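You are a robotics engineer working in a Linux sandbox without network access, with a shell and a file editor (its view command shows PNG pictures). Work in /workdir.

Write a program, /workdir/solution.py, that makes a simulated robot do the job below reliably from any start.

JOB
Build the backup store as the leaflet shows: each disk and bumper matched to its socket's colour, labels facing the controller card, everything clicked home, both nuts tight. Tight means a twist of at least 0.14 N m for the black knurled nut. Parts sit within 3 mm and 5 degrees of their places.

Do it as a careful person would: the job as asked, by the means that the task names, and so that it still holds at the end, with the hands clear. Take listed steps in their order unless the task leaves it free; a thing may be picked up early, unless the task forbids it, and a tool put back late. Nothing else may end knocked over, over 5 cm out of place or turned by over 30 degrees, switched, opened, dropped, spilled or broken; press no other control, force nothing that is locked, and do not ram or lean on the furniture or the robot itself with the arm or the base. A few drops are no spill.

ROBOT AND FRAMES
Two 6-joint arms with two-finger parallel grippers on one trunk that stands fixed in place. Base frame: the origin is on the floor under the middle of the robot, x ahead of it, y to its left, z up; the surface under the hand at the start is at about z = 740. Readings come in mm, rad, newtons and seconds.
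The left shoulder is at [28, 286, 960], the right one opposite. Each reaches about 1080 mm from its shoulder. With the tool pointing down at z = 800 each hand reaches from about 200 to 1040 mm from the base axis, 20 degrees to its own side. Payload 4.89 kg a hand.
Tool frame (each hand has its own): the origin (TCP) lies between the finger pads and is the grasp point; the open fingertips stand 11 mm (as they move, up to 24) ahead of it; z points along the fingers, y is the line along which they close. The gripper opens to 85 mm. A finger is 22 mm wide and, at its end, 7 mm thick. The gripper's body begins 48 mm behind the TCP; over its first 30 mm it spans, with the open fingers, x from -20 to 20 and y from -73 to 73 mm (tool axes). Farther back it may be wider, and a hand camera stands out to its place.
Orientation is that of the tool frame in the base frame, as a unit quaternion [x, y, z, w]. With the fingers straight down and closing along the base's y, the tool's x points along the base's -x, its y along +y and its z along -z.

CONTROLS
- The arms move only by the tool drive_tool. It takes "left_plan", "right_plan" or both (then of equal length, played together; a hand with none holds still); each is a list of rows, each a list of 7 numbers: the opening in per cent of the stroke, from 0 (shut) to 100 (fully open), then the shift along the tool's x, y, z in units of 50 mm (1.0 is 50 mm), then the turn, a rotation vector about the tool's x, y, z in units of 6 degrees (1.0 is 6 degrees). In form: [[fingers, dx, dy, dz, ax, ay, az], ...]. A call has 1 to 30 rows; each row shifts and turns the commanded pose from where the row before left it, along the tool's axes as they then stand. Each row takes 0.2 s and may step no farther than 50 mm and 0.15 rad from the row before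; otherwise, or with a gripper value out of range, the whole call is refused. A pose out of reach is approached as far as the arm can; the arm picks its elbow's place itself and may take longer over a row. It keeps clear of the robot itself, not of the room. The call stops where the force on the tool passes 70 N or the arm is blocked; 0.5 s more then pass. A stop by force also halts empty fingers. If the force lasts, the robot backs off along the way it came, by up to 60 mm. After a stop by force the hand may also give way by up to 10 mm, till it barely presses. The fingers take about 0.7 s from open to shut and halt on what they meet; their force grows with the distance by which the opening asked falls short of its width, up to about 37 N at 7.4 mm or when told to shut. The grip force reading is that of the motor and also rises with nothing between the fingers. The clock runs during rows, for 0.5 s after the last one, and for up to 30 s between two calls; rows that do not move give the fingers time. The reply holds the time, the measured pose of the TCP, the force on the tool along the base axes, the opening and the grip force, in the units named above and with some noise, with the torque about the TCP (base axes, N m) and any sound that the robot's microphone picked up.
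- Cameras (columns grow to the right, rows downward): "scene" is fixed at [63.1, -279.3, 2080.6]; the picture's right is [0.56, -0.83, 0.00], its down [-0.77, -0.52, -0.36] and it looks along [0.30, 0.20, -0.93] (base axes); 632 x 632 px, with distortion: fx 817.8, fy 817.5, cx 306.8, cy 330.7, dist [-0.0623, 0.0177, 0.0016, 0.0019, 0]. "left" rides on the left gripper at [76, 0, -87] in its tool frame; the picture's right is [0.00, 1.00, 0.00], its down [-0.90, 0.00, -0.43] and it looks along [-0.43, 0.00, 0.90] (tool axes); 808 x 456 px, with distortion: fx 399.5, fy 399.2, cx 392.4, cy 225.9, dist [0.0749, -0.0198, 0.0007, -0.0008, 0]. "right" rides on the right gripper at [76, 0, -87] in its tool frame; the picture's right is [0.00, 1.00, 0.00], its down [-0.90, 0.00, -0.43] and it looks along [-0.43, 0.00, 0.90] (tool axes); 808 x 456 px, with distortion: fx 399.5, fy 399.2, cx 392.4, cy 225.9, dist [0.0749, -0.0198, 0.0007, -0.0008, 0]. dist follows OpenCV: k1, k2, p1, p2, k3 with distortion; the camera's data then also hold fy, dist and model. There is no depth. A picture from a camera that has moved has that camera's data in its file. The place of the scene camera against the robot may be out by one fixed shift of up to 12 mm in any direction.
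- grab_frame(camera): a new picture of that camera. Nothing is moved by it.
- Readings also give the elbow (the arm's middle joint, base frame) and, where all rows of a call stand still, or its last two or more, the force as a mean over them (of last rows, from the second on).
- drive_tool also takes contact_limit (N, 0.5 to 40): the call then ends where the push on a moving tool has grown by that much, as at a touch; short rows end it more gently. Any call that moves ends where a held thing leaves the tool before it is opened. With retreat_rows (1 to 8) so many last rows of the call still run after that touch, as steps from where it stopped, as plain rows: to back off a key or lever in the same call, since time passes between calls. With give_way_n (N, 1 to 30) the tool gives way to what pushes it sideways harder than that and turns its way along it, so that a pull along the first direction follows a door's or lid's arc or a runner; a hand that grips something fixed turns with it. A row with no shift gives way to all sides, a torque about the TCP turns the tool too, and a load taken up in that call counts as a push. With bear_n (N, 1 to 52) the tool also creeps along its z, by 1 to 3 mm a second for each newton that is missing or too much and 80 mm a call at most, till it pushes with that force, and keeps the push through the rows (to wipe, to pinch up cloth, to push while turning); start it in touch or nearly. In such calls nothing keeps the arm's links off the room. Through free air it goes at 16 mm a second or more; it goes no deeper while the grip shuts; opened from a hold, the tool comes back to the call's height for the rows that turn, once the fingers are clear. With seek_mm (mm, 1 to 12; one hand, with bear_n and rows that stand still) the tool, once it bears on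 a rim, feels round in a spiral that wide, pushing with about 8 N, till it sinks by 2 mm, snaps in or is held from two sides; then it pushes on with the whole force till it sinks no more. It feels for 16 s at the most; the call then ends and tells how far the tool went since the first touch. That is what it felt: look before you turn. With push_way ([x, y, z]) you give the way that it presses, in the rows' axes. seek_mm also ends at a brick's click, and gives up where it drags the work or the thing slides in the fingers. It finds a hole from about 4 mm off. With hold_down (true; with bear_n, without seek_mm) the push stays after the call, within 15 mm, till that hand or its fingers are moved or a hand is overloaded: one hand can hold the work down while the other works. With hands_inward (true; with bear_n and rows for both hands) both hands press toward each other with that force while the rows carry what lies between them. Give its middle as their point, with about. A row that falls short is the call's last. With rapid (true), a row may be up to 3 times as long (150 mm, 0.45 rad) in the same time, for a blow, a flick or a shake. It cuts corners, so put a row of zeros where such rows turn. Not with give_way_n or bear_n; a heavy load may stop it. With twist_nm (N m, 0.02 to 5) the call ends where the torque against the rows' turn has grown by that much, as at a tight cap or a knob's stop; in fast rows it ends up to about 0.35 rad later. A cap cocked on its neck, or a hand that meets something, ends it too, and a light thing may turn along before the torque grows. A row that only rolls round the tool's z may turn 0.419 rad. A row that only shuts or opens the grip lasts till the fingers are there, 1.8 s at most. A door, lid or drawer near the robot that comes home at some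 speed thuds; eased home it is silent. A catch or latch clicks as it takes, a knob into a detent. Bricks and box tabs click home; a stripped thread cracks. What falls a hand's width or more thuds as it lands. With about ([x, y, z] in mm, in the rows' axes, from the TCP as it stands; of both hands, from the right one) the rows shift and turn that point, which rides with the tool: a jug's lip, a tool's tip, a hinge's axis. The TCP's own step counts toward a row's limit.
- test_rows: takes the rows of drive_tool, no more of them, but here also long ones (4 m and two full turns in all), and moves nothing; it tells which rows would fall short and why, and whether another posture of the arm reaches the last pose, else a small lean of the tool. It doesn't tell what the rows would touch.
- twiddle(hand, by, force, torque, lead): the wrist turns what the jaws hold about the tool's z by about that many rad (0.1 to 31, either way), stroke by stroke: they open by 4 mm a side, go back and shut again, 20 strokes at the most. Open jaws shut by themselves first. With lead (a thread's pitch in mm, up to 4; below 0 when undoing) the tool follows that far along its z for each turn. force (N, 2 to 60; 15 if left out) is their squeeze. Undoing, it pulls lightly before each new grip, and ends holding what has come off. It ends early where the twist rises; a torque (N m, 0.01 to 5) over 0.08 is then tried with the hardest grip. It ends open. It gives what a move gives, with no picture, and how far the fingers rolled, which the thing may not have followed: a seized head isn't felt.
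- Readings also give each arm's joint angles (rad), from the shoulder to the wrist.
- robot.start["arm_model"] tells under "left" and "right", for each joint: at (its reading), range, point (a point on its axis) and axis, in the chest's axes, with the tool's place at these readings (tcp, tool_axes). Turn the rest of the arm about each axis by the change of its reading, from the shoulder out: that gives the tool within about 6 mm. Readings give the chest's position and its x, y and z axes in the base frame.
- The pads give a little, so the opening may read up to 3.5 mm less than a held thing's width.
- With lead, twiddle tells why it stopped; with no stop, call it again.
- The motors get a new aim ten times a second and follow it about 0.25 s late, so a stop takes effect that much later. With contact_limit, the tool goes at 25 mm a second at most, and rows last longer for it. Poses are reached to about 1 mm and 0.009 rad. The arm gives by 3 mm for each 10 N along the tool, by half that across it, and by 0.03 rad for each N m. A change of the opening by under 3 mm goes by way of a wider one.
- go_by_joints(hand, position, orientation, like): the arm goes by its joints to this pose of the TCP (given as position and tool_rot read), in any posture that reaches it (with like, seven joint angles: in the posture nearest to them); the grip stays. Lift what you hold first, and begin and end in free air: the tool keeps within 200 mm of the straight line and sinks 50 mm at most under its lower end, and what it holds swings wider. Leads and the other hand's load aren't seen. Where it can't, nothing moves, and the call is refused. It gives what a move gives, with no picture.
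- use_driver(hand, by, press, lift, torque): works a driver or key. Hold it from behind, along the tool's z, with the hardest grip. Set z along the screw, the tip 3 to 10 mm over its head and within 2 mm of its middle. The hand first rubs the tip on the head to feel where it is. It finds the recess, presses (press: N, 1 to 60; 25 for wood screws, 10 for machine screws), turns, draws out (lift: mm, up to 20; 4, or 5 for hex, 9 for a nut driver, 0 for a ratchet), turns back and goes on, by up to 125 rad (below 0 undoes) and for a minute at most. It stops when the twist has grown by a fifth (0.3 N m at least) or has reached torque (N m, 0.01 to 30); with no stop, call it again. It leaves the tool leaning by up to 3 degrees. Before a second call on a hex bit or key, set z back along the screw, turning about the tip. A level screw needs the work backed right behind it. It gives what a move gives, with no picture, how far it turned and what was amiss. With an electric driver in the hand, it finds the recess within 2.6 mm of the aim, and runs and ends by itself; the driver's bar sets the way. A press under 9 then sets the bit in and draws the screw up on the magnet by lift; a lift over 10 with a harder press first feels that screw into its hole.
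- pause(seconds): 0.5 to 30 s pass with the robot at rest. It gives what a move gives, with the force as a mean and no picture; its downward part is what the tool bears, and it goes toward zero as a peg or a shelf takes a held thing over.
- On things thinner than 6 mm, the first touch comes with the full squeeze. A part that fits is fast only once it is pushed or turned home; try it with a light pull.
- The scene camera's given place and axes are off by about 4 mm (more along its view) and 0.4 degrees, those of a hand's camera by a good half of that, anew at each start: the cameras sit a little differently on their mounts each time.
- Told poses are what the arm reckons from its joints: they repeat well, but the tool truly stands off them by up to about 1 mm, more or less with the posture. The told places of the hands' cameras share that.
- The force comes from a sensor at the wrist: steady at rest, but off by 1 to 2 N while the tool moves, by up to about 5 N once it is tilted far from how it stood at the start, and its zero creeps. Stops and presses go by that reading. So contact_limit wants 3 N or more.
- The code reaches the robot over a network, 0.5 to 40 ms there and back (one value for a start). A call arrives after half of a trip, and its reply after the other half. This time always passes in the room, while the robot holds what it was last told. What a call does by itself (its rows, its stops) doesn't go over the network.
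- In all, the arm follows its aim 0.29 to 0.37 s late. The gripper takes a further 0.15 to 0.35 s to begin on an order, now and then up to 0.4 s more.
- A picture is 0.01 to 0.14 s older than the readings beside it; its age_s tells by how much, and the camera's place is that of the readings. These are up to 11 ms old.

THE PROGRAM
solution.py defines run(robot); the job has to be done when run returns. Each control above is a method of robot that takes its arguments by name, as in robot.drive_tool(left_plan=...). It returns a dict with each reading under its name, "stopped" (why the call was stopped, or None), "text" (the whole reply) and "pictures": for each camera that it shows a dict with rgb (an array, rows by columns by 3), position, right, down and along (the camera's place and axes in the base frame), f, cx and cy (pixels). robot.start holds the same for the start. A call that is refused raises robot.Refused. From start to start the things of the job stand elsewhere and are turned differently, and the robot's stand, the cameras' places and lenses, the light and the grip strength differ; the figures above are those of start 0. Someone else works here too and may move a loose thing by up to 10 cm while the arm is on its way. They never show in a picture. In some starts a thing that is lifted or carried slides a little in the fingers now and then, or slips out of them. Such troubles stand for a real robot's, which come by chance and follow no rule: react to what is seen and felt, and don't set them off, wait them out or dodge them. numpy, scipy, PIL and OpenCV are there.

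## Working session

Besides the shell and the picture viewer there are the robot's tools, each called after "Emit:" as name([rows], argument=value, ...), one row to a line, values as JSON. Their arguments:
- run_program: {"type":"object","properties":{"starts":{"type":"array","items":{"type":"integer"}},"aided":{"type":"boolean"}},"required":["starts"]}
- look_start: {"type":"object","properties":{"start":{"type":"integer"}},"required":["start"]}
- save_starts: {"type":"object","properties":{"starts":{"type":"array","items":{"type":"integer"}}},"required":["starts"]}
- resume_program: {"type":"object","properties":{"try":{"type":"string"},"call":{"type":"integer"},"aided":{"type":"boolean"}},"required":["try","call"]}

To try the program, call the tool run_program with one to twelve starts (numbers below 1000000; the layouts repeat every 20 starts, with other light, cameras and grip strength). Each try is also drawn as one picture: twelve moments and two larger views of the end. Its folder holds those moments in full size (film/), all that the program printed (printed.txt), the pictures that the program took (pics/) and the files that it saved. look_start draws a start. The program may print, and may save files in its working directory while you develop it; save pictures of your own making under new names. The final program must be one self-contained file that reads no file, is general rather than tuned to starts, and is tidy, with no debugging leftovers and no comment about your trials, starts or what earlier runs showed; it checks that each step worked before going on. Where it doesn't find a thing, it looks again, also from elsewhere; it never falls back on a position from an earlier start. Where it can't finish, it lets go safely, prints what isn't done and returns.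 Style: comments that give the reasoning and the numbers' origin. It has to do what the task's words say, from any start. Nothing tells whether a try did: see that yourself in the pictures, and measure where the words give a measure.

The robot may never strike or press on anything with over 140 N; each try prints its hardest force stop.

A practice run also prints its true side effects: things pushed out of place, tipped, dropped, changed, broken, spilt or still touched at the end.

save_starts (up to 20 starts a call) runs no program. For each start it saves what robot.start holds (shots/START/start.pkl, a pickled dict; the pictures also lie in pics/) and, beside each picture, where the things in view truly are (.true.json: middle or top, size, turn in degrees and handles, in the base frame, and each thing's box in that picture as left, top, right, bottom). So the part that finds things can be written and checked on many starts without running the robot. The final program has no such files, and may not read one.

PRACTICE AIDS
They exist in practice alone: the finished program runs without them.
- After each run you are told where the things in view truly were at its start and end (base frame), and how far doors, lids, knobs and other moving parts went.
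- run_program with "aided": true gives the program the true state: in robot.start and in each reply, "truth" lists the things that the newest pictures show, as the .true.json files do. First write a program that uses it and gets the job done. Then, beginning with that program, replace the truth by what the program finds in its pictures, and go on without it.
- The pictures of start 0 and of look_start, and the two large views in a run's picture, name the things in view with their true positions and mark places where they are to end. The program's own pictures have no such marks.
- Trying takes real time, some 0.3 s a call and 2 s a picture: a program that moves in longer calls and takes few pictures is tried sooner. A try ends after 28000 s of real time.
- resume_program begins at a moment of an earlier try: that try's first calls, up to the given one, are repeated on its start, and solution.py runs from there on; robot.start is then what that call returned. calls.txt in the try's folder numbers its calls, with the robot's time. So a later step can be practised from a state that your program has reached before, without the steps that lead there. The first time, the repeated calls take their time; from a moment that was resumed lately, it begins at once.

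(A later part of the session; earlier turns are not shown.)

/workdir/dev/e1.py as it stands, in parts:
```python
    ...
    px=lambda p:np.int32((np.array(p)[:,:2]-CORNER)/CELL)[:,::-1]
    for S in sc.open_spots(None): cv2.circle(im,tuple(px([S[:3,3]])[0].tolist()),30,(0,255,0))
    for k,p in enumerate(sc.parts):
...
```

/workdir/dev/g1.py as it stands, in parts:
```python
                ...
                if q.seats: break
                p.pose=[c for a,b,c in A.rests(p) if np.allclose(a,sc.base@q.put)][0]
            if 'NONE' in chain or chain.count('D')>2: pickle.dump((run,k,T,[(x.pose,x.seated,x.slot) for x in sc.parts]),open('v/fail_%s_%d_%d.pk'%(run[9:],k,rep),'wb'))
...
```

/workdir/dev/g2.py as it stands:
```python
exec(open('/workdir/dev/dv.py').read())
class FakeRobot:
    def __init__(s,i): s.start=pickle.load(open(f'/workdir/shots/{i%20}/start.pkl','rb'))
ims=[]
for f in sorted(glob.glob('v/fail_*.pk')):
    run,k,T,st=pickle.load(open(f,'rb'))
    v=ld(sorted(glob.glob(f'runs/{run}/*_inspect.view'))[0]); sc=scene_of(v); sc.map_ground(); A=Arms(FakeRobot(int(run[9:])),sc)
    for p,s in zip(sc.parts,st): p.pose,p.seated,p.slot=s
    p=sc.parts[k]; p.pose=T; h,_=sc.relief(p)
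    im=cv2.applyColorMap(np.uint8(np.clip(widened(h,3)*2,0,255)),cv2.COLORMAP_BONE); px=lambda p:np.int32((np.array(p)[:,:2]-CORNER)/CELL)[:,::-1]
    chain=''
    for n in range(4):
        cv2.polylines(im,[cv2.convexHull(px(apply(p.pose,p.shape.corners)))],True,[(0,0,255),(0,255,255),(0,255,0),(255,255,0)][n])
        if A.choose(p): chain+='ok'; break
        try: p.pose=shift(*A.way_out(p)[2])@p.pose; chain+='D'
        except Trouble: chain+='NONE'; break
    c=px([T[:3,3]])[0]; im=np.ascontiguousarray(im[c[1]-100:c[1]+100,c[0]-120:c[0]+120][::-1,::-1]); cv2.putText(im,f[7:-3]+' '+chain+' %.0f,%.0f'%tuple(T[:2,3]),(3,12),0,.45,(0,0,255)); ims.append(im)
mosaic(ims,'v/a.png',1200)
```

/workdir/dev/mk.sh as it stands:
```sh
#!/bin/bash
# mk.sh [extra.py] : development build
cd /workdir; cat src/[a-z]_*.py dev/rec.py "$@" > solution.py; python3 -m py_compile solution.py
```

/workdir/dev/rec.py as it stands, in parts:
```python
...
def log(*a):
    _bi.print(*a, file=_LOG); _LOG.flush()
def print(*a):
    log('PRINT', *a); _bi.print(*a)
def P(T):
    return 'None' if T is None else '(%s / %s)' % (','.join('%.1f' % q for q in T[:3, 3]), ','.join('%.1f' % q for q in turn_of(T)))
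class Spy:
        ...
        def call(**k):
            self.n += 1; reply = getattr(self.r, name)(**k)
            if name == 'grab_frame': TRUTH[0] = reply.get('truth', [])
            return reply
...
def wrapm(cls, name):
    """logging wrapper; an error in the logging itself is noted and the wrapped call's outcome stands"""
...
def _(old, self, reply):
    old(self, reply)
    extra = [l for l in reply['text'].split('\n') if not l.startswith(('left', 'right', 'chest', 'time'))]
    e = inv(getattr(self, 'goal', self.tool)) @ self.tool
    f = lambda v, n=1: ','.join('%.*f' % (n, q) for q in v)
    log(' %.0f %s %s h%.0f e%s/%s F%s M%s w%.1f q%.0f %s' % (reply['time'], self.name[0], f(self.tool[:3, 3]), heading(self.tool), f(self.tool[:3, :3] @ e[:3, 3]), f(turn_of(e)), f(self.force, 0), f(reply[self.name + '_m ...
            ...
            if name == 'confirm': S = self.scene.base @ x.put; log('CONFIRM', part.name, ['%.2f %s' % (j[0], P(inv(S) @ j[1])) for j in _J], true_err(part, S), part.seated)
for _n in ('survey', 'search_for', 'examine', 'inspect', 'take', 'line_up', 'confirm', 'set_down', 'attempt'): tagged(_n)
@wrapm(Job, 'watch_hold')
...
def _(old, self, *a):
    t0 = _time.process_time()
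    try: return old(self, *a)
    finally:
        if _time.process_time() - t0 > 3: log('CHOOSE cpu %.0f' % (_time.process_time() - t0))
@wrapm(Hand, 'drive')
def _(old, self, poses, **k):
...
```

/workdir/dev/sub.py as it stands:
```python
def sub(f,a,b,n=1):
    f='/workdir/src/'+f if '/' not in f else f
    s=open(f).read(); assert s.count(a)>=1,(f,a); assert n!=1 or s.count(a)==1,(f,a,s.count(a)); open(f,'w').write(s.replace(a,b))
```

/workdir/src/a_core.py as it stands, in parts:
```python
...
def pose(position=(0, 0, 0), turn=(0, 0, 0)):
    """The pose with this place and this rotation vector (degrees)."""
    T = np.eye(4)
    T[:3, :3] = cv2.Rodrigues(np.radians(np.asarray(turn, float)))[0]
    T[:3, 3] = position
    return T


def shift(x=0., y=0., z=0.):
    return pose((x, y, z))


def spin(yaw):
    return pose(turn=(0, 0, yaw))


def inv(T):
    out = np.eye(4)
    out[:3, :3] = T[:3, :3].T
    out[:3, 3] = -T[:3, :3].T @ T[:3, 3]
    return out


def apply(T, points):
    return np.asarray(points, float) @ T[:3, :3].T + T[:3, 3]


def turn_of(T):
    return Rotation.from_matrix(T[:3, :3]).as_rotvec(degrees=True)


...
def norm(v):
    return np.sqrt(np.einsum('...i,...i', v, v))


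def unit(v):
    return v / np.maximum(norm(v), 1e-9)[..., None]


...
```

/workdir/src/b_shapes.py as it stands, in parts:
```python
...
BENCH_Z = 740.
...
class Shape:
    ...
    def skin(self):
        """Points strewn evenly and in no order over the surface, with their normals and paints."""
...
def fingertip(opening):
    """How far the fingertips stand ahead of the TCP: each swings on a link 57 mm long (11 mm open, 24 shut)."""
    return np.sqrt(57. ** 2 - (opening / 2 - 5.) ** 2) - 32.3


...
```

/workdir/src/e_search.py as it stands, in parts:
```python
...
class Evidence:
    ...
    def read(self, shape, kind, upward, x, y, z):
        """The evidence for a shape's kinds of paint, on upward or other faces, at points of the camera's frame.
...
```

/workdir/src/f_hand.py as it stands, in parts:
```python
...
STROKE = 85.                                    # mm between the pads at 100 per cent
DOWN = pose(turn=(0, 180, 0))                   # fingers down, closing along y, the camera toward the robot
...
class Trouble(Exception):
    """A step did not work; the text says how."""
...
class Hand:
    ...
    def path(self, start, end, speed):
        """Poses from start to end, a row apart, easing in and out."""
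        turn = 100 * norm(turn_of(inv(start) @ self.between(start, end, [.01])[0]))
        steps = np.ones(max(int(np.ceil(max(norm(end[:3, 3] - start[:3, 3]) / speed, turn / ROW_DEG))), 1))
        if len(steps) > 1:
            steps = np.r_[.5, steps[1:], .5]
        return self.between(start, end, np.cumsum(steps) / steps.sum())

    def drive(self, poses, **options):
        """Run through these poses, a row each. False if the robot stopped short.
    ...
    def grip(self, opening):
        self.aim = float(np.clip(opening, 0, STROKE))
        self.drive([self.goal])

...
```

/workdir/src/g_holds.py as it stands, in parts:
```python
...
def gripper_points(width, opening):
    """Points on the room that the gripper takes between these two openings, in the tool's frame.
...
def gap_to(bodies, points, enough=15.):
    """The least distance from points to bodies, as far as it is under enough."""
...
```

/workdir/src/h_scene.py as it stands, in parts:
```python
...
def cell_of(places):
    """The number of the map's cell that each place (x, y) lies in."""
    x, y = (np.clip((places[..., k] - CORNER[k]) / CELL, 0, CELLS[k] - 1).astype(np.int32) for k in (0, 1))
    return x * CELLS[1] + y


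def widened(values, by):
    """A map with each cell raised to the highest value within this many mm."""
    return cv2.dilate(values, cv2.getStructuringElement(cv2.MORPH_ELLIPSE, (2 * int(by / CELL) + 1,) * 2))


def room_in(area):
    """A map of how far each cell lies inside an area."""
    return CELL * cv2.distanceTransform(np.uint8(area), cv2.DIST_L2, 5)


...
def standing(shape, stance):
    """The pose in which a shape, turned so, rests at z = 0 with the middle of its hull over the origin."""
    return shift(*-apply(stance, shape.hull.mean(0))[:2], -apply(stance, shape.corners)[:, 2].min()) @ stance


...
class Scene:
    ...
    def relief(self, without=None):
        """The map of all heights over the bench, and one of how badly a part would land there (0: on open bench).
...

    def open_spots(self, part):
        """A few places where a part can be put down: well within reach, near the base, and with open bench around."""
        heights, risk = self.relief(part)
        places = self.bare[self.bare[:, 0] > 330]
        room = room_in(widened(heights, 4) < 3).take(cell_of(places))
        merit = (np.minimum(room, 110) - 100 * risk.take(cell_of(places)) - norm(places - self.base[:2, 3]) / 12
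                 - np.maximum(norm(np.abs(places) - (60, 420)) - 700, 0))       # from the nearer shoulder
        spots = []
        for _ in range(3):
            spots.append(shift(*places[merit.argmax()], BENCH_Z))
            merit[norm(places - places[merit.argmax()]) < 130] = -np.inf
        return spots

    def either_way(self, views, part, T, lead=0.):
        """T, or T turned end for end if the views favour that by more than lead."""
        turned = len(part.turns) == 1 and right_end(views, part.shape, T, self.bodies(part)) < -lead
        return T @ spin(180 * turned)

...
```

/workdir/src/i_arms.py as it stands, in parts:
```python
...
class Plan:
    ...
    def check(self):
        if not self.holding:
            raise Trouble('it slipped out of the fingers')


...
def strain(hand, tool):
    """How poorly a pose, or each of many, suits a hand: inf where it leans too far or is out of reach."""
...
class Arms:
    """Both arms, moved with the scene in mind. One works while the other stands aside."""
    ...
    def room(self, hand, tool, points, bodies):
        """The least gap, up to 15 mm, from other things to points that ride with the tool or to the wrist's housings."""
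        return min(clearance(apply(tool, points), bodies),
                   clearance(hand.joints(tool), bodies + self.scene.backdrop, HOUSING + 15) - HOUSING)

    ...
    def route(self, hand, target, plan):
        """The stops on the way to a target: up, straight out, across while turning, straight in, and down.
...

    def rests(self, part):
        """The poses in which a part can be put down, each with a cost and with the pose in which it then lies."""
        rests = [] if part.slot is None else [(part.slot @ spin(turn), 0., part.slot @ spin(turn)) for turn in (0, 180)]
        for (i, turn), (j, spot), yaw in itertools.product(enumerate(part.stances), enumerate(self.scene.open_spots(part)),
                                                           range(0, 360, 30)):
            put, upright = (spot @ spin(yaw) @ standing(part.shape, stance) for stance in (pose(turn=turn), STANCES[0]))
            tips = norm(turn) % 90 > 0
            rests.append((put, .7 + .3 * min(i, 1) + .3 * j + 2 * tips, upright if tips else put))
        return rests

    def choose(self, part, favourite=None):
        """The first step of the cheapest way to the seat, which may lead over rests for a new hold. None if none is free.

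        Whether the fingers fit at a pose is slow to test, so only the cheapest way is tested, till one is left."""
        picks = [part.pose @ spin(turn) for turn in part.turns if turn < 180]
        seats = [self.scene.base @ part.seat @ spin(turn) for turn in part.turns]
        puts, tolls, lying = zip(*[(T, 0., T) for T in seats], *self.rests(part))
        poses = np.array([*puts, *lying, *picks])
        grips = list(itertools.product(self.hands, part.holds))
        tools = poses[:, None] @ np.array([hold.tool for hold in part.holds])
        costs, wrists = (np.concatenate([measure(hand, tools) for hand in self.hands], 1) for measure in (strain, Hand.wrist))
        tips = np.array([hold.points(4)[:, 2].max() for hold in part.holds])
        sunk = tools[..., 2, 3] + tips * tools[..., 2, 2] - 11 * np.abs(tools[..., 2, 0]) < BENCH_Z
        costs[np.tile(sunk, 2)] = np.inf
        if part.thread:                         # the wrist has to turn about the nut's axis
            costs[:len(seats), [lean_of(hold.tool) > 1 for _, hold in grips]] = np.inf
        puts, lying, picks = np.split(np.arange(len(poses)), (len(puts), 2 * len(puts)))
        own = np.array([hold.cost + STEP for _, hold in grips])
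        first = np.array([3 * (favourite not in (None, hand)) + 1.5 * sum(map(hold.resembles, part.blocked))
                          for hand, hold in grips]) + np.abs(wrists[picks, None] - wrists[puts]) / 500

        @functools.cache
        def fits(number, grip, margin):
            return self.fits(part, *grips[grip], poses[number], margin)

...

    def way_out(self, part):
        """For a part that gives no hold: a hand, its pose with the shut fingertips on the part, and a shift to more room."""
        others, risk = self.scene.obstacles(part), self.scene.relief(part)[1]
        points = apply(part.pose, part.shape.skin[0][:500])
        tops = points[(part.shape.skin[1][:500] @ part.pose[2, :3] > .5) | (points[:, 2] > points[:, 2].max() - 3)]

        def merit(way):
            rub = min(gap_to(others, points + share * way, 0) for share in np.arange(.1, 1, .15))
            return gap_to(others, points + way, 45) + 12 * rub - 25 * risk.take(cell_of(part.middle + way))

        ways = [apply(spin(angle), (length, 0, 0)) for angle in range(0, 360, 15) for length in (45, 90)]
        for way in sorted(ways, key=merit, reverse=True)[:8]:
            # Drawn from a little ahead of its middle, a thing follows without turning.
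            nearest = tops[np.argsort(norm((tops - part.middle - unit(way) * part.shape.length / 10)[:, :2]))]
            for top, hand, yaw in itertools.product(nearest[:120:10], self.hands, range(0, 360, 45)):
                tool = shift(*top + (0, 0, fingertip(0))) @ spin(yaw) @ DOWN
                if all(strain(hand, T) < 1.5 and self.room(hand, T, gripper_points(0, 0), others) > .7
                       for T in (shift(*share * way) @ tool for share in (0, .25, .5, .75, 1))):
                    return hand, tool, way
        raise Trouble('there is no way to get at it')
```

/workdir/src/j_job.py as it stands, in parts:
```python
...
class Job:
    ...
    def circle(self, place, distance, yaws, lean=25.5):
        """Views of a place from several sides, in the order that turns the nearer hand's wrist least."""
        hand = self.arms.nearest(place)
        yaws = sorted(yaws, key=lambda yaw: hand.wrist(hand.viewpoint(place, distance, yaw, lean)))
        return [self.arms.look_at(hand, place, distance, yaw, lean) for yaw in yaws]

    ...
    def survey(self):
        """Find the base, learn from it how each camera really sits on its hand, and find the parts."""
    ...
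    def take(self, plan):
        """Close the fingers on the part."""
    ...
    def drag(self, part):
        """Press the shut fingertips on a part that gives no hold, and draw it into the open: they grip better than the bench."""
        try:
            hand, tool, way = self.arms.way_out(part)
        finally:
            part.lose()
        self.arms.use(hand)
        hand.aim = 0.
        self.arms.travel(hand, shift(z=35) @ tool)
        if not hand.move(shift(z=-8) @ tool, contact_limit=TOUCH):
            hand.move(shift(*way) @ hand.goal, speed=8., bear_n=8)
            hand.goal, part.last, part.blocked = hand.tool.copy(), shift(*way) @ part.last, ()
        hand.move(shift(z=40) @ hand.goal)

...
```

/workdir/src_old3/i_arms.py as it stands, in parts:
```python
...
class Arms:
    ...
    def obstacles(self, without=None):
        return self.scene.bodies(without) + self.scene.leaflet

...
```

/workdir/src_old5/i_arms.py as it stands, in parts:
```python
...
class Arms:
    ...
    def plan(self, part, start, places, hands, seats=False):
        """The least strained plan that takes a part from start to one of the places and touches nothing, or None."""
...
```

View /workdir/v/a.png

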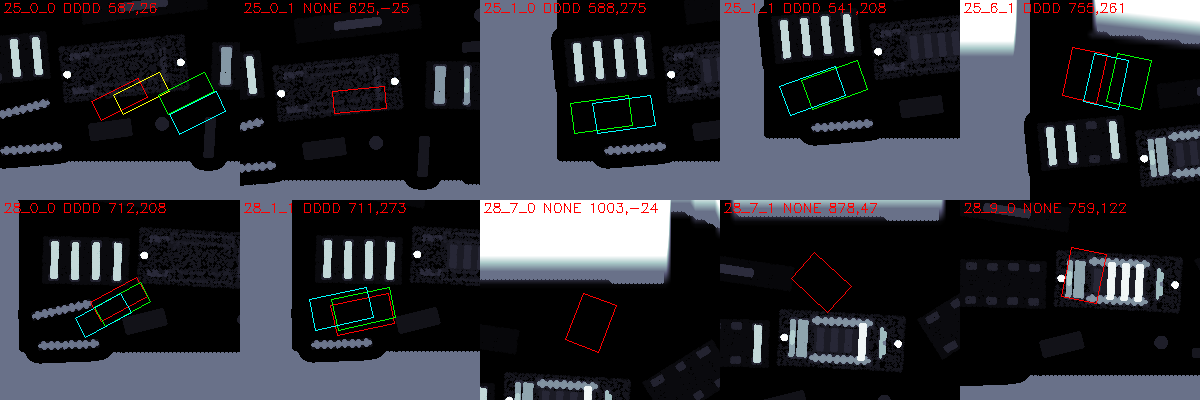

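```bash
cd /workdir; python3 - <<'E'
exec(open('/workdir/dev/sub.py').read())
s=open('src/i_arms.py').read()
a=s.index("    def way_out(")
s=s[:a]+'''    def way_out(self, part):
        """For a part that gives no hold: a hand, its pose with the shut fingertips on the part, and a shift to more room."""
        others, risk = self.scene.obstacles(part), self.scene.relief(part)[1]
        spots = np.array(self.scene.open_spots(part))[:, :2, 3]
        points = apply(part.pose, part.shape.skin[0][:500])
        tops = points[(part.shape.skin[1][:500] @ part.pose[2, :3] > .5) | (points[:, 2] > points[:, 2].max() - 3)]

        def merit(way):
            """Room at the end and headway toward an open spot count for it; rubbing along things counts against it."""
            rub = np.mean([gap_to(others, points + share * way, 0) for share in np.arange(.05, 1, .1)])
            end = part.middle + way
            return gap_to(others, points + way, 40) + 40 * rub - 25 * risk.take(cell_of(end)) - norm(spots - end[:2]).min() / 3

        ways = [apply(spin(angle), (length, 0, 0)) for angle in range(0, 360, 15) for length in (45, 90, 140)]
        for way in sorted(ways, key=merit, reverse=True)[:12]:
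            # Drawn from a little ahead of its middle, a thing follows without turning.
            nearest = tops[np.argsort(norm((tops - part.middle - unit(way) * part.shape.length / 10)[:, :2]))]
            hands = sorted(self.hands, key=lambda hand: norm(hand.shoulder - part.middle))
            for top, lean, hand, yaw in itertools.product(nearest[:120:10], (0, -20, -35), hands, (0, 45, -45, 90, -90, 135, -135)):
                tool = pose(top, (0, lean, 0)) @ spin(yaw) @ DOWN @ shift(z=-fingertip(0))
                if all(strain(hand, T) < 2.2 and self.room(hand, T, gripper_points(0, 0), others) > .7
                       for T in (shift(*share * way + (0, 0, 4 - lean / 5)) @ tool for share in np.linspace(0, 1, 8))):
                    return hand, tool, way
        raise Trouble('there is no way to get at it')
'''
open('src/i_arms.py','w').write(s)
sub('j_job.py',"speed=8., bear_n=8)","speed=8., bear_n=8, push_way=(-hand.goal[2, :3]).tolist())")
sub('/workdir/dev/rec.py',"""    extra = [l for l in reply['text'].split('\\n') if not l.startswith(('left', 'right', 'chest', 'time'))]""",
"""    extra = [l for l in reply['text'].split('\\n') if not l.startswith(('left', 'right', 'chest', 'time', 'hardest', 'stops so'))]""")
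sub('/workdir/dev/rec.py',"'confirm', 'set_down', 'attempt'):","'confirm', 'set_down', 'drag', 'attempt'):")
sub('/workdir/dev/rec.py',"""@wrapm(Hand, 'drive')""","""@wrapm(Arms, 'way_out')
def _(old, self, part):
    r = old(self, part); log('DRAG', part.name, r[0].name, P(r[1]), r[2].round()); return r
@wrapm(Hand, 'drive')""")
sub('/workdir/dev/rec.py',"> 3: log('CHOOSE","> 8: log('CHOOSE")
E
cat > dev/drop.py <<'E'


# ---- development only: let go of the load somewhere along some carries
DROP_P, ATTEMPTS = .5, 7
_RNG, _DROPPED = [None], set()
_travel = Arms.travel
def travel(self, hand, target, plan=None):
    if _RNG[0] is None: _RNG[0] = np.random.default_rng(int(abs(self.hands[0].robot.start['left_position'][0]) * 10) + int(self.hands[0].robot.start['pictures']['left']['rgb'].sum()) % 1000)
    if plan and id(plan.part) not in _DROPPED and norm(hand.goal[:2, 3] - target[:2, 3]) > 30:
        _DROPPED.add(id(plan.part))
        if _RNG[0].random() < DROP_P:
            stops = [hand.goal, *self.route(hand, target, plan), target]
            stops = [T for before, T in zip(stops, stops[1:]) if not np.allclose(before, T)]
            poses = [hand.goal]
            for T in stops: poses += hand.path(poses[-1], T, 25.) + [T]
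            poses = poses[1:]; far = np.cumsum([norm(a[:3, 3] - b[:3, 3]) for a, b in zip(poses, poses[1:])])
            k = int(np.searchsorted(far, _RNG[0].uniform(.25, 1.) * far[-1])); poses = poses[:k + 3]; first = max(len(poses) - 28, 0)
            if first: hand.drive(poses[:first])
            rows = []
            for n, T in list(enumerate(poses))[first:] + [(999, poses[-1])] * 2:
                step, hand.goal = inv(hand.goal) @ T, T
                rows.append([float(v) for v in (100 * (hand.aim if n < k else min(plan.hold.width + 5, 85)) / STROKE, *step[:3, 3] / 50, *turn_of(step) / 6)])
            hand.call('drive_tool', **{hand.name + '_plan': rows})
            if hand.stopped: hand.goal = hand.tool.copy()
            hand.grip(hand.aim)
            log('DROP', plan.part.name, 'at', (apply(inv(self.scene.base) @ hand.tool @ plan.held, [0, 0, 0])).round(), 'holding' * plan.holding)
            plan.check()
    return _travel(self, hand, target, plan)
Arms.travel = travel
def build(self):
    self.survey(); failed = 0
    for part in self.scene.parts:
        for number in range(ATTEMPTS):
            try: self.attempt(part, number)
            except Trouble as trouble: print('%s: %s' % (part.name, trouble))
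            if part.seated: break
        else:
            failed += 1; log('GAVE UP', part.name)
            if failed > 2 or part.name in ('backplane', 'bar'): return
            if 'disk' in part.name: self.scene.parts[self.scene.parts.index(part) + 4].skip = True
_attempt = Job.attempt
def attempt(self, part, number):
    if not getattr(part, 'skip', False): _attempt(self, part, number)
Job.build, Job.attempt = build, attempt
E
export OMP_NUM_THREADS=1; python3 dev/g2.py; dev/mk.sh
```

```text
(no output)
```

View /workdir/v/a.png

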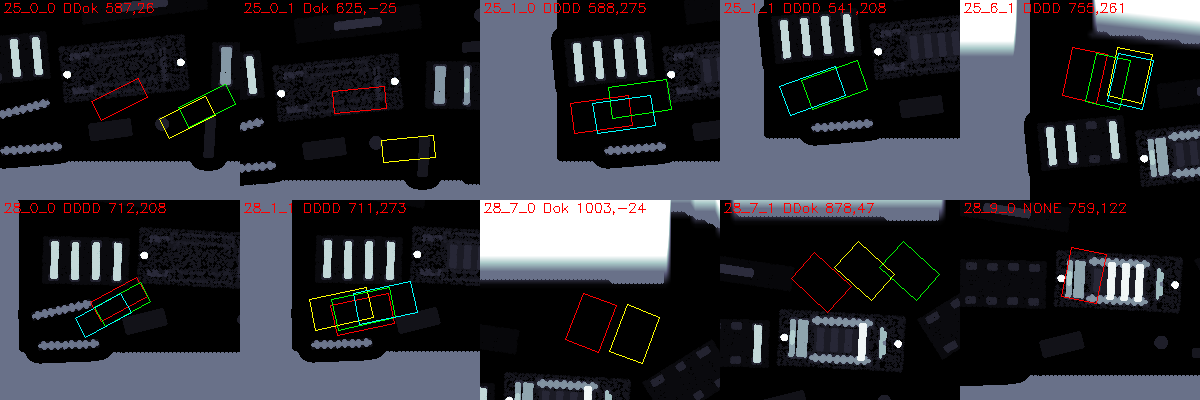

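```bash
cd /workdir; python3 - <<'E'
exec(open('/workdir/dev/sub.py').read())
s=open('src/h_scene.py').read()
a=s.index("    def open_spots("); b=s.index("    def either_way")
s=s[:a]+'''    def open_spots(self, part, shoulders):
        """Places where a part can be put down, one well within reach of each shoulder: near the base, and in the open."""
        heights, risk = self.relief(part)
        places = self.bare[self.bare[:, 0] > 330]
        room = room_in(widened(heights, 4) < 3).take(cell_of(places))
        merit, spots = np.minimum(room, 100) - 40 * risk.take(cell_of(places)) - norm(places - self.base[:2, 3]) / 12, []
        for shoulder in shoulders:
            spots.append(places[np.argmax(merit - np.maximum(norm(places - shoulder[:2]) - 720, 0) / 3)])
            merit[norm(places - spots[-1]) < 100] = -np.inf
        return np.array(spots)

'''+s[b:]
open('src/h_scene.py','w').write(s)
s=open('src/i_arms.py').read()
a=s.index("    def rests("); b=s.index("    def choose(")
s=s[:a]+'''    def open_spots(self, part):
        return self.scene.open_spots(part, [hand.shoulder for hand in self.hands * 2])

    def rests(self, part):
        """The poses in which a part can be put down, each with a toll and the number of the rest in which it then lies."""
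        places = [(shift(*spot, BENCH_Z) @ spin(yaw), .7 + .1 * k)
                  for k, spot in enumerate(self.open_spots(part)) for yaw in range(0, 360, 30)]
        rests = []
        for number, turn in enumerate(part.stances):
            stance, tips = standing(part.shape, pose(turn=turn)), norm(turn) % 90 > 0
            rests += [(T @ stance, toll + .3 * (number > 0) + 2 * tips, k if tips else len(rests) + k)
                      for k, (T, toll) in enumerate(places)]
        return rests + [(part.slot @ spin(180 * k), 0., len(rests) + k) for k in (0, 1) if part.slot is not None]

'''+s[b:]
s=s.replace('''        puts, tolls, lying = zip(*[(T, 0., T) for T in seats], *self.rests(part))
        poses = np.array([*puts, *lying, *picks])
''','''        puts, tolls, lying = zip(*[(T, 0., 0) for T in seats], *self.rests(part))
        poses, lying = np.array([*puts, *picks]), len(seats) + np.array(lying)
''').replace("puts, lying, picks = np.split(np.arange(len(poses)), (len(puts), 2 * len(puts)))","puts, picks = np.split(np.arange(len(poses)), [len(puts)])")
s=s.replace("spots = np.array(self.scene.open_spots(part))[:, :2, 3]","spots = self.open_spots(part)")
open('src/i_arms.py','w').write(s)
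sub('/workdir/dev/g1.py',"p.pose=[c for a,b,c in A.rests(p) if np.allclose(a,sc.base@q.put)][0]","R=A.rests(p); p.pose=[R[c][0] for a,b,c in R if np.allclose(a,sc.base@q.put)][0]")
sub('/workdir/dev/e1.py',"for S in sc.open_spots(None): cv2.circle(im,tuple(px([S[:3,3]])[0].tolist())","for S in A.open_spots(None): cv2.circle(im,tuple(px([S])[0].tolist())")
E
export OMP_NUM_THREADS=1; time python3 dev/g2.py; dev/mk.sh
```

```text
real	1m33.771s
user	1m32.638s
sys	0m1.090s
```

View /workdir/v/a.png

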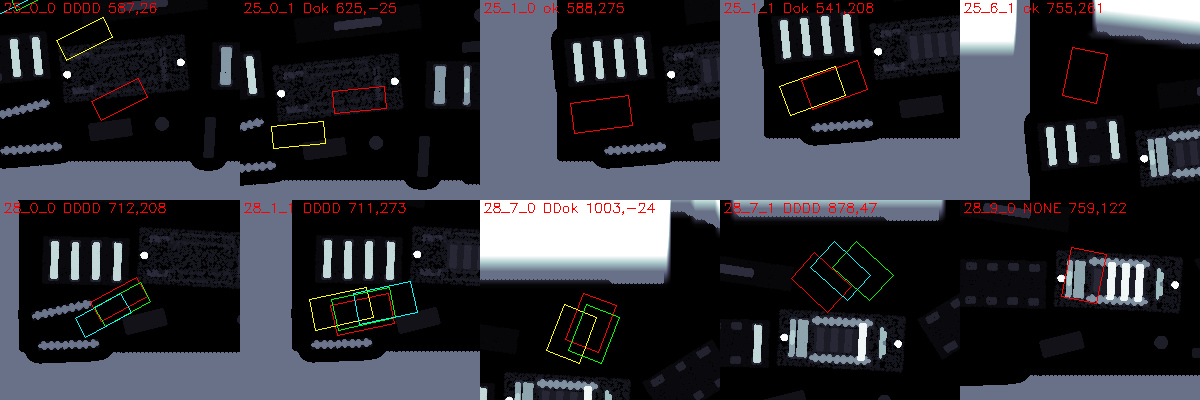

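Emit:
run_program(starts=[27,29,30,31,32,33,34,35], aided=true)

```text
start 27: the program ran to its end; ended at 1382 s after 674 calls; force stops 0; side effects: none; picture: runs/014_start27/film.png
truly, at the start (base frame, mm): drive store base middle [504.0, -52.0, 814.0], turned -89.0 degrees; case fan middle [537.0, -260.0, 781.0], turned -90.0 degrees; white dust filter middle [537.0, -314.0, 790.0], turned -90.0 degrees; top bar middle [630.0, 14.0, 753.0], turned -89.0 degrees; drive backplane middle [346.0, -28.0, 754.0], turned -90.0 degrees; grooved wall middle [356.0, 175.0, 771.0], turned -87.0 degrees; grooved wall middle [417.0, 188.0, 771.0], turned -92.0 degrees; red controller card middle [537.0, -372.0, 786.0], turned -90.0 degrees; red banded hard disk middle [536.0, 220.0, 796.0], turned -87.0 degrees; green banded hard disk middle [540.0, 136.0, 796.0], turned -87.0 degrees; blue banded hard disk middle [534.0, 262.0, 796.0], turned -87.0 degrees; yellow banded hard disk middle [538.0, 178.0, 796.0], turned -87.0 degrees; red bumper middle [642.0, -182.0, 747.0], turned 43.0 degrees; green bumper middle [401.0, -112.0, 747.0], turned 5.0 degrees; blue bumper middle [448.0, -292.0, 747.0], turned -24.0 degrees; yellow bumper middle [382.0, -391.0, 747.0], turned 34.0 degrees
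truly, at the end (base frame, mm): drive store base middle [503.0, -51.0, 814.0], turned -90.0 degrees; case fan middle [502.0, 27.0, 787.0], turned -89.0 degrees; white dust filter middle [502.0, 46.0, 796.0], turned -90.0 degrees; top bar middle [503.0, -51.0, 884.0], turned -90.0 degrees; drive backplane middle [503.0, -51.0, 758.0], turned -90.0 degrees; grooved wall middle [540.0, -51.0, 783.0], turned -90.0 degrees; grooved wall middle [465.0, -51.0, 783.0], turned -90.0 degrees; red controller card middle [503.0, -135.0, 792.0], turned -90.0 degrees; red banded hard disk middle [503.0, -9.0, 813.0], turned -90.0 degrees; green banded hard disk middle [503.0, -37.0, 813.0], turned -89.0 degrees; blue banded hard disk middle [503.0, -65.0, 813.0], turned -89.0 degrees; yellow banded hard disk middle [503.0, -93.0, 813.0], turned -90.0 degrees; red bumper middle [503.0, -9.0, 864.0], turned 91.0 degrees; green bumper middle [503.0, -37.0, 864.0], turned 90.0 degrees; blue bumper middle [503.0, -65.0, 864.0], turned 91.0 degrees; yellow bumper middle [503.0, -93.0, 864.0], turned 90.0 degrees
The store is built.

start 29: the program ran to its end; ended at 1667 s after 828 calls; force stops 0; side effects: none; picture: runs/014_start29/film.png
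truly, at the start (base frame, mm): drive store base middle [430.0, 61.0, 814.0], turned -84.0 degrees; case fan middle [568.0, -53.0, 781.0], turned -83.0 degrees; white dust filter middle [574.0, -106.0, 790.0], turned -83.0 degrees; top bar middle [625.0, 182.0, 753.0], turned -88.0 degrees; drive backplane middle [324.0, 112.0, 754.0], turned -90.0 degrees; grooved wall middle [299.0, 280.0, 771.0], turned -66.0 degrees; grooved wall middle [386.0, 318.0, 771.0], turned -74.0 degrees; red controller card middle [581.0, -164.0, 786.0], turned -83.0 degrees; red banded hard disk middle [501.0, 323.0, 796.0], turned -96.0 degrees; green banded hard disk middle [492.0, 240.0, 796.0], turned -96.0 degrees; blue banded hard disk middle [505.0, 365.0, 796.0], turned -96.0 degrees; yellow banded hard disk middle [496.0, 281.0, 796.0], turned -96.0 degrees; red bumper middle [277.0, 99.0, 747.0], turned -177.0 degrees; green bumper middle [452.0, -203.0, 747.0], turned 68.0 degrees; blue bumper middle [295.0, -55.0, 747.0], turned 44.0 degrees; yellow bumper middle [328.0, -203.0, 747.0], turned -91.0 degrees
truly, at the end (base frame, mm): drive store base middle [429.0, 61.0, 814.0], turned -84.0 degrees; case fan middle [421.0, 139.0, 787.0], turned -84.0 degrees; white dust filter middle [419.0, 158.0, 796.0], turned -84.0 degrees; top bar middle [429.0, 60.0, 884.0], turned -84.0 degrees; drive backplane middle [429.0, 61.0, 758.0], turned -84.0 degrees; grooved wall middle [391.0, 57.0, 783.0], turned -84.0 degrees; red controller card middle [437.0, -22.0, 792.0], turned -84.0 degrees; red banded hard disk middle [424.0, 103.0, 813.0], turned -84.0 degrees; green banded hard disk middle [427.0, 75.0, 813.0], turned -84.0 degrees; blue banded hard disk middle [430.0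, 47.0, 813.0], turned -84.0 degrees; yellow banded hard disk middle [433.0, 19.0, 813.0], turned -84.0 degrees; red bumper middle [424.0, 103.0, 864.0], turned 96.0 degrees; green bumper middle [427.0, 75.0, 864.0], turned 96.0 degrees; blue bumper middle [430.0, 47.0, 864.0], turned 96.0 degrees; yellow bumper middle [433.0, 19.0, 864.0], turned -84.0 degrees; black knurled nut middle [417.0, 174.0, 884.0], turned -56.0 degrees
fan: it is held the wrong way round
fan: it is no longer where it was
green bumper: it is not between the fingers
The store is built.

start 30: the program ran to its end; ended at 1462 s after 703 calls; force stops 0; side effects: none; picture: runs/014_start30/film.png
truly, at the start (base frame, mm): drive store base middle [475.0, 31.0, 814.0], turned -92.0 degrees; case fan middle [513.0, -141.0, 781.0], turned -90.0 degrees; white dust filter middle [513.0, -195.0, 790.0], turned -90.0 degrees; top bar middle [600.0, 50.0, 753.0], turned -95.0 degrees; drive backplane middle [379.0, 124.0, 754.0], turned -91.0 degrees; grooved wall middle [341.0, 296.0, 771.0], turned -95.0 degrees; grooved wall middle [435.0, 300.0, 771.0], turned -112.0 degrees; red controller card middle [513.0, -253.0, 786.0], turned -90.0 degrees; red banded hard disk middle [578.0, 324.0, 796.0], turned -107.0 degrees; green banded hard disk middle [554.0, 244.0, 796.0], turned -107.0 degrees; blue banded hard disk middle [590.0, 364.0, 796.0], turned -107.0 degrees; yellow banded hard disk middle [566.0, 284.0, 796.0], turned -107.0 degrees; red bumper middle [509.0, -332.0, 747.0], turned 77.0 degrees; green bumper middle [363.0, 6.0, 747.0], turned -174.0 degrees; blue bumper middle [361.0, -239.0, 747.0], turned -165.0 degrees; yellow bumper middle [365.0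, -157.0, 747.0], turned -62.0 degrees
truly, at the end (base frame, mm): drive store base middle [474.0, 31.0, 814.0], turned -92.0 degrees; case fan middle [476.0, 109.0, 787.0], turned -92.0 degrees; white dust filter middle [476.0, 129.0, 796.0], turned -92.0 degrees; top bar middle [473.0, 31.0, 884.0], turned -91.0 degrees; drive backplane middle [474.0, 31.0, 758.0], turned -91.0 degrees; grooved wall middle [511.0, 30.0, 783.0], turned -92.0 degrees; grooved wall middle [436.0, 32.0, 783.0], turned -92.0 degrees; red controller card middle [471.0, -52.0, 792.0], turned -92.0 degrees; red banded hard disk middle [474.0, 73.0, 813.0], turned -92.0 degrees; green banded hard disk middle [474.0, 45.0, 813.0], turned -92.0 degrees; blue banded hard disk middle [473.0, 17.0, 813.0], turned -91.0 degrees; yellow banded hard disk middle [473.0, -11.0, 813.0], turned -91.0 degrees; red bumper middle [474.0, 73.0, 864.0], turned 88.0 degrees; green bumper middle [474.0, 45.0, 864.0], turned -92.0 degrees; blue bumper middle [473.0, 17.0, 864.0], turned -92.0 degrees; yellow bumper middle [473.0, -11.0, 864.0], turned -91.0 degrees
nut: it is not between the fingers
The store is built.

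start 31: the program ran to its end; ended at 2135 s after 1109 calls; force stops 0; side effects: none; picture: runs/014_start31/film.png
truly, at the start (base frame, mm): drive store base middle [399.0, 107.0, 814.0], turned -89.0 degrees; case fan middle [449.0, -83.0, 781.0], turned -106.0 degrees; white dust filter middle [434.0, -135.0, 790.0], turned -106.0 degrees; top bar middle [525.0, 96.0, 753.0], turned -94.0 degrees; drive backplane middle [264.0, 181.0, 754.0], turned -60.0 degrees; grooved wall middle [255.0, 320.0, 771.0], turned -93.0 degrees; grooved wall middle [305.0, 341.0, 771.0], turned -71.0 degrees; red controller card middle [419.0, -191.0, 786.0], turned -106.0 degrees; red banded hard disk middle [396.0, 371.0, 796.0], turned -91.0 degrees; green banded hard disk middle [394.0, 287.0, 796.0], turned -91.0 degrees; blue banded hard disk middle [397.0, 413.0, 796.0], turned -91.0 degrees; yellow banded hard disk middle [395.0, 329.0, 796.0], turned -91.0 degrees; red bumper middle [267.0, -234.0, 747.0], turned 43.0 degrees; green bumper middle [379.0, -308.0, 747.0], turned 179.0 degrees; blue bumper middle [249.0, 38.0, 747.0], turned -166.0 degrees; yellow bumper middle [267.0, -144.0, 747.0], turned -92.0 degrees
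truly, at the end (base frame, mm): drive store base middle [398.0, 107.0, 814.0], turned -88.0 degrees; case fan middle [396.0, 185.0, 787.0], turned -89.0 degrees; white dust filter middle [395.0, 205.0, 796.0], turned -89.0 degrees; top bar middle [398.0, 108.0, 884.0], turned -89.0 degrees; drive backplane middle [398.0, 107.0, 758.0], turned -88.0 degrees; grooved wall middle [361.0, 106.0, 783.0], turned -88.0 degrees; grooved wall middle [435.0, 108.0, 783.0], turned -88.0 degrees; red controller card middle [400.0, 24.0, 792.0], turned -88.0 degrees; red banded hard disk middle [397.0, 149.0, 813.0], turned -88.0 degrees; green banded hard disk middle [398.0, 121.0, 813.0], turned -88.0 degrees; blue banded hard disk middle [398.0, 93.0, 813.0], turned -89.0 degrees; yellow banded hard disk middle [399.0, 65.0, 813.0], turned -88.0 degrees; red bumper middle [397.0, 149.0, 864.0], turned 91.0 degrees; green bumper middle [398.0, 121.0, 864.0], turned -88.0 degrees; blue bumper middle [398.0, 93.0, 864.0], turned -89.0 degrees; yellow bumper middle [399.0, 65.0, 864.0], turned -88.0 degrees
wall: the fingers did not close on it
wall: it has swung in the fingers
fan: it is held the wrong way round
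fan: it is held the wrong way round
fan: it is held the wrong way round
fan: it is no longer where it was
fan: it is held the wrong way round
fan: it is held the wrong way round
fan: it is no longer where it was
The store is built.

start 32: the program ran to its end; ended at 1438 s after 682 calls; force stops 0; side effects: none; picture: runs/014_start32/film.png
truly, at the start (base frame, mm): drive store base middle [500.0, 55.0, 814.0], turned -85.0 degrees; case fan middle [485.0, -155.0, 781.0], turned -90.0 degrees; white dust filter middle [485.0, -209.0, 790.0], turned -90.0 degrees; top bar middle [618.0, 18.0, 753.0], turned 86.0 degrees; drive backplane middle [391.0, 102.0, 754.0], turned -96.0 degrees; grooved wall middle [355.0, 253.0, 771.0], turned -65.0 degrees; grooved wall middle [456.0, 321.0, 771.0], turned -95.0 degrees; red controller card middle [485.0, -267.0, 786.0], turned -90.0 degrees; red banded hard disk middle [545.0, 309.0, 796.0], turned -94.0 degrees; green banded hard disk middle [539.0, 225.0, 796.0], turned -94.0 degrees; blue banded hard disk middle [548.0, 351.0, 796.0], turned -94.0 degrees; yellow banded hard disk middle [542.0, 267.0, 796.0], turned -94.0 degrees; red bumper middle [570.0, -392.0, 747.0], turned -41.0 degrees; green bumper middle [376.0, -16.0, 747.0], turned -144.0 degrees; blue bumper middle [579.0, -225.0, 747.0], turned -1.0 degrees; yellow bumper middle [329.0, -193.0, 747.0], turned -178.0 degrees
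truly, at the end (base frame, mm): drive store base middle [498.0, 54.0, 814.0], turned -85.0 degrees; case fan middle [492.0, 132.0, 787.0], turned -85.0 degrees; white dust filter middle [491.0, 152.0, 796.0], turned -85.0 degrees; top bar middle [498.0, 54.0, 884.0], turned 95.0 degrees; drive backplane middle [498.0, 54.0, 758.0], turned -85.0 degrees; grooved wall middle [461.0, 51.0, 783.0], turned -85.0 degrees; red controller card middle [505.0, -29.0, 792.0], turned -86.0 degrees; red banded hard disk middle [495.0, 96.0, 813.0], turned -85.0 degrees; green banded hard disk middle [497.0, 68.0, 813.0], turned -86.0 degrees; blue banded hard disk middle [499.0, 40.0, 813.0], turned -85.0 degrees; yellow banded hard disk middle [502.0, 12.0, 813.0], turned -85.0 degrees; red bumper middle [495.0, 96.0, 864.0], turned 95.0 degrees; green bumper middle [497.0, 68.0, 864.0], turned -85.0 degrees; blue bumper middle [499.0, 40.0, 864.0], turned 95.0 degrees; yellow bumper middle [502.0, 12.0, 864.0], turned -85.0 degrees; black knurled nut middle [508.0, -59.0, 884.0], turned 85.0 degrees
The store is built.

start 33: the program ran to its end; ended at 1158 s after 669 calls; force stops 0; side effects: none; picture: runs/014_start33/film.png
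truly, at the start (base frame, mm): drive store base middle [417.0, -40.0, 814.0], turned 89.0 degrees; case fan middle [454.0, -216.0, 781.0], turned -86.0 degrees; white dust filter middle [458.0, -270.0, 790.0], turned -86.0 degrees; top bar middle [564.0, -82.0, 753.0], turned 84.0 degrees; drive backplane middle [294.0, -20.0, 754.0], turned -93.0 degrees; grooved wall middle [310.0, 215.0, 771.0], turned -101.0 degrees; grooved wall middle [426.0, 234.0, 771.0], turned -75.0 degrees; red controller card middle [463.0, -327.0, 786.0], turned -86.0 degrees; red banded hard disk middle [545.0, 235.0, 796.0], turned -95.0 degrees; green banded hard disk middle [538.0, 151.0, 796.0], turned -95.0 degrees; blue banded hard disk middle [549.0, 277.0, 796.0], turned -95.0 degrees; yellow banded hard disk middle [542.0, 193.0, 796.0], turned -95.0 degrees; red bumper middle [310.0, -137.0, 747.0], turned -178.0 degrees; green bumper middle [366.0, -275.0, 747.0], turned -178.0 degrees; blue bumper middle [339.0, -364.0, 747.0], turned -89.0 degrees; yellow bumper middle [394.0, -447.0, 747.0], turned -76.0 degrees
truly, at the end (base frame, mm): drive store base middle [417.0, -40.0, 814.0], turned 89.0 degrees; case fan middle [455.0, -215.0, 781.0], turned 94.0 degrees; white dust filter middle [459.0, -269.0, 790.0], turned -86.0 degrees; top bar middle [564.0, -82.0, 753.0], turned 84.0 degrees; drive backplane middle [417.0, -40.0, 758.0], turned 89.0 degrees; grooved wall middle [379.0, -39.0, 783.0], turned -91.0 degrees; grooved wall middle [454.0, -40.0, 783.0], turned -91.0 degrees; red controller card middle [463.0, -327.0, 786.0], turned -86.0 degrees; red banded hard disk middle [545.0, 235.0, 796.0], turned -95.0 degrees; green banded hard disk middle [538.0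, 151.0, 796.0], turned -95.0 degrees; blue banded hard disk middle [549.0, 277.0, 796.0], turned -95.0 degrees; yellow banded hard disk middle [542.0, 193.0, 796.0], turned -95.0 degrees; red bumper middle [310.0, -137.0, 747.0], turned -178.0 degrees; green bumper middle [366.0, -275.0, 747.0], turned -178.0 degrees; blue bumper middle [339.0, -364.0, 747.0], turned -89.0 degrees; yellow bumper middle [394.0, -447.0, 747.0], turned -76.0 degrees
backplane: it slipped out of the fingers
fan: it is held the wrong way round
fan: it is held the wrong way round
fan: it is held the wrong way round
fan: it is held the wrong way round
fan: it is held the wrong way round
fan: it is held the wrong way round
fan: it is held the wrong way round
fan: it is held the wrong way round
fan: it is held the wrong way round
fan: it is held the wrong way round
fan: it is held the wrong way round
fan: it is held the wrong way round
Not done: fan, filter, card, yellow disk, blue disk, green disk, red disk, yellow bumper, blue bumper, green bumper, red bumper, bar, nut, nut

start 34: the program ran to its end; ended at 1424 s after 678 calls; force stops 0; side effects: none; picture: runs/014_start34/film.png
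truly, at the start (base frame, mm): drive store base middle [485.0, -111.0, 814.0], turned -93.0 degrees; case fan middle [513.0, -291.0, 781.0], turned -90.0 degrees; white dust filter middle [513.0, -345.0, 790.0], turned -90.0 degrees; top bar middle [637.0, -61.0, 753.0], turned -91.0 degrees; drive backplane middle [368.0, -134.0, 754.0], turned -94.0 degrees; grooved wall middle [362.0, 149.0, 771.0], turned -115.0 degrees; grooved wall middle [421.0, 103.0, 771.0], turned -88.0 degrees; red controller card middle [513.0, -403.0, 786.0], turned -90.0 degrees; red banded hard disk middle [508.0, 164.0, 796.0], turned -82.0 degrees; green banded hard disk middle [521.0, 80.0, 796.0], turned -82.0 degrees; blue banded hard disk middle [502.0, 205.0, 796.0], turned -82.0 degrees; yellow banded hard disk middle [515.0, 122.0, 796.0], turned -82.0 degrees; red bumper middle [611.0, -396.0, 747.0], turned -132.0 degrees; green bumper middle [327.0, -242.0, 747.0], turned 173.0 degrees; blue bumper middle [399.0, -352.0, 747.0], turned -23.0 degrees; yellow bumper middle [603.0, -463.0, 747.0], turned -93.0 degrees
truly, at the end (base frame, mm): drive store base middle [484.0, -112.0, 814.0], turned -93.0 degrees; case fan middle [488.0, -33.0, 787.0], turned -93.0 degrees; white dust filter middle [489.0, -14.0, 796.0], turned -93.0 degrees; top bar middle [484.0, -112.0, 884.0], turned -93.0 degrees; drive backplane middle [484.0, -112.0, 758.0], turned -93.0 degrees; grooved wall middle [446.0, -110.0, 783.0], turned -93.0 degrees; red controller card middle [479.0, -195.0, 792.0], turned -93.0 degrees; red banded hard disk middle [486.0, -70.0, 813.0], turned -93.0 degrees; green banded hard disk middle [484.0, -98.0, 813.0], turned -93.0 degrees; blue banded hard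 disk middle [483.0, -126.0, 813.0], turned -93.0 degrees; yellow banded hard disk middle [482.0, -154.0, 813.0], turned -93.0 degrees; red bumper middle [486.0, -70.0, 864.0], turned -93.0 degrees; green bumper middle [484.0, -98.0, 864.0], turned -93.0 degrees; blue bumper middle [483.0, -126.0, 864.0], turned 87.0 degrees; yellow bumper middle [482.0, -154.0, 864.0], turned -93.0 degrees; black knurled nut middle [490.0, 2.0, 884.0], turned -54.0 degrees
The store is built.

start 35: the program ran to its end; ended at 1556 s after 782 calls; force stops 0; side effects: none; picture: runs/014_start35/film.png
truly, at the start (base frame, mm): drive store base middle [564.0, -123.0, 814.0], turned -93.0 degrees; case fan middle [554.0, -294.0, 781.0], turned -93.0 degrees; white dust filter middle [551.0, -348.0, 790.0], turned -93.0 degrees; top bar middle [693.0, -275.0, 753.0], turned -91.0 degrees; drive backplane middle [414.0, -54.0, 754.0], turned -73.0 degrees; grooved wall middle [401.0, 125.0, 771.0], turned -97.0 degrees; grooved wall middle [472.0, 107.0, 771.0], turned -102.0 degrees; red controller card middle [549.0, -406.0, 786.0], turned -93.0 degrees; red banded hard disk middle [672.0, 187.0, 796.0], turned -89.0 degrees; green banded hard disk middle [673.0, 103.0, 796.0], turned -89.0 degrees; blue banded hard disk middle [671.0, 229.0, 796.0], turned -89.0 degrees; yellow banded hard disk middle [672.0, 145.0, 796.0], turned -89.0 degrees; red bumper middle [667.0, -465.0, 747.0], turned -71.0 degrees; green bumper middle [411.0, -167.0, 747.0], turned -63.0 degrees; blue bumper middle [396.0, -239.0, 747.0], turned -99.0 degrees; yellow bumper middle [414.0, -354.0, 747.0], turned -109.0 degrees
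truly, at the end (base frame, mm): drive store base middle [563.0, -123.0, 814.0], turned -93.0 degrees; case fan middle [567.0, -45.0, 787.0], turned -93.0 degrees; white dust filter middle [568.0, -25.0, 796.0], turned -93.0 degrees; top bar middle [563.0, -122.0, 884.0], turned -93.0 degrees; drive backplane middle [563.0, -123.0, 758.0], turned -93.0 degrees; grooved wall middle [525.0, -121.0, 783.0], turned -93.0 degrees; grooved wall middle [600.0, -125.0, 783.0], turned -93.0 degrees; red controller card middle [558.0, -206.0, 792.0], turned -93.0 degrees; red banded hard disk middle [565.0, -81.0, 813.0], turned -93.0 degrees; green banded hard disk middle [564.0, -109.0, 813.0], turned -93.0 degrees; blue banded hard disk middle [562.0, -137.0, 813.0], turned -93.0 degrees; yellow banded hard disk middle [561.0, -165.0, 813.0], turned -93.0 degrees; red bumper middle [565.0, -81.0, 864.0], turned -93.0 degrees; green bumper middle [564.0, -109.0, 864.0], turned -93.0 degrees; blue bumper middle [562.0, -137.0, 864.0], turned -94.0 degrees; yellow bumper middle [561.0, -165.0, 864.0], turned -93.0 degrees
nut: it is not between the fingers
nut: it has swung in the fingers
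The store is built.
```

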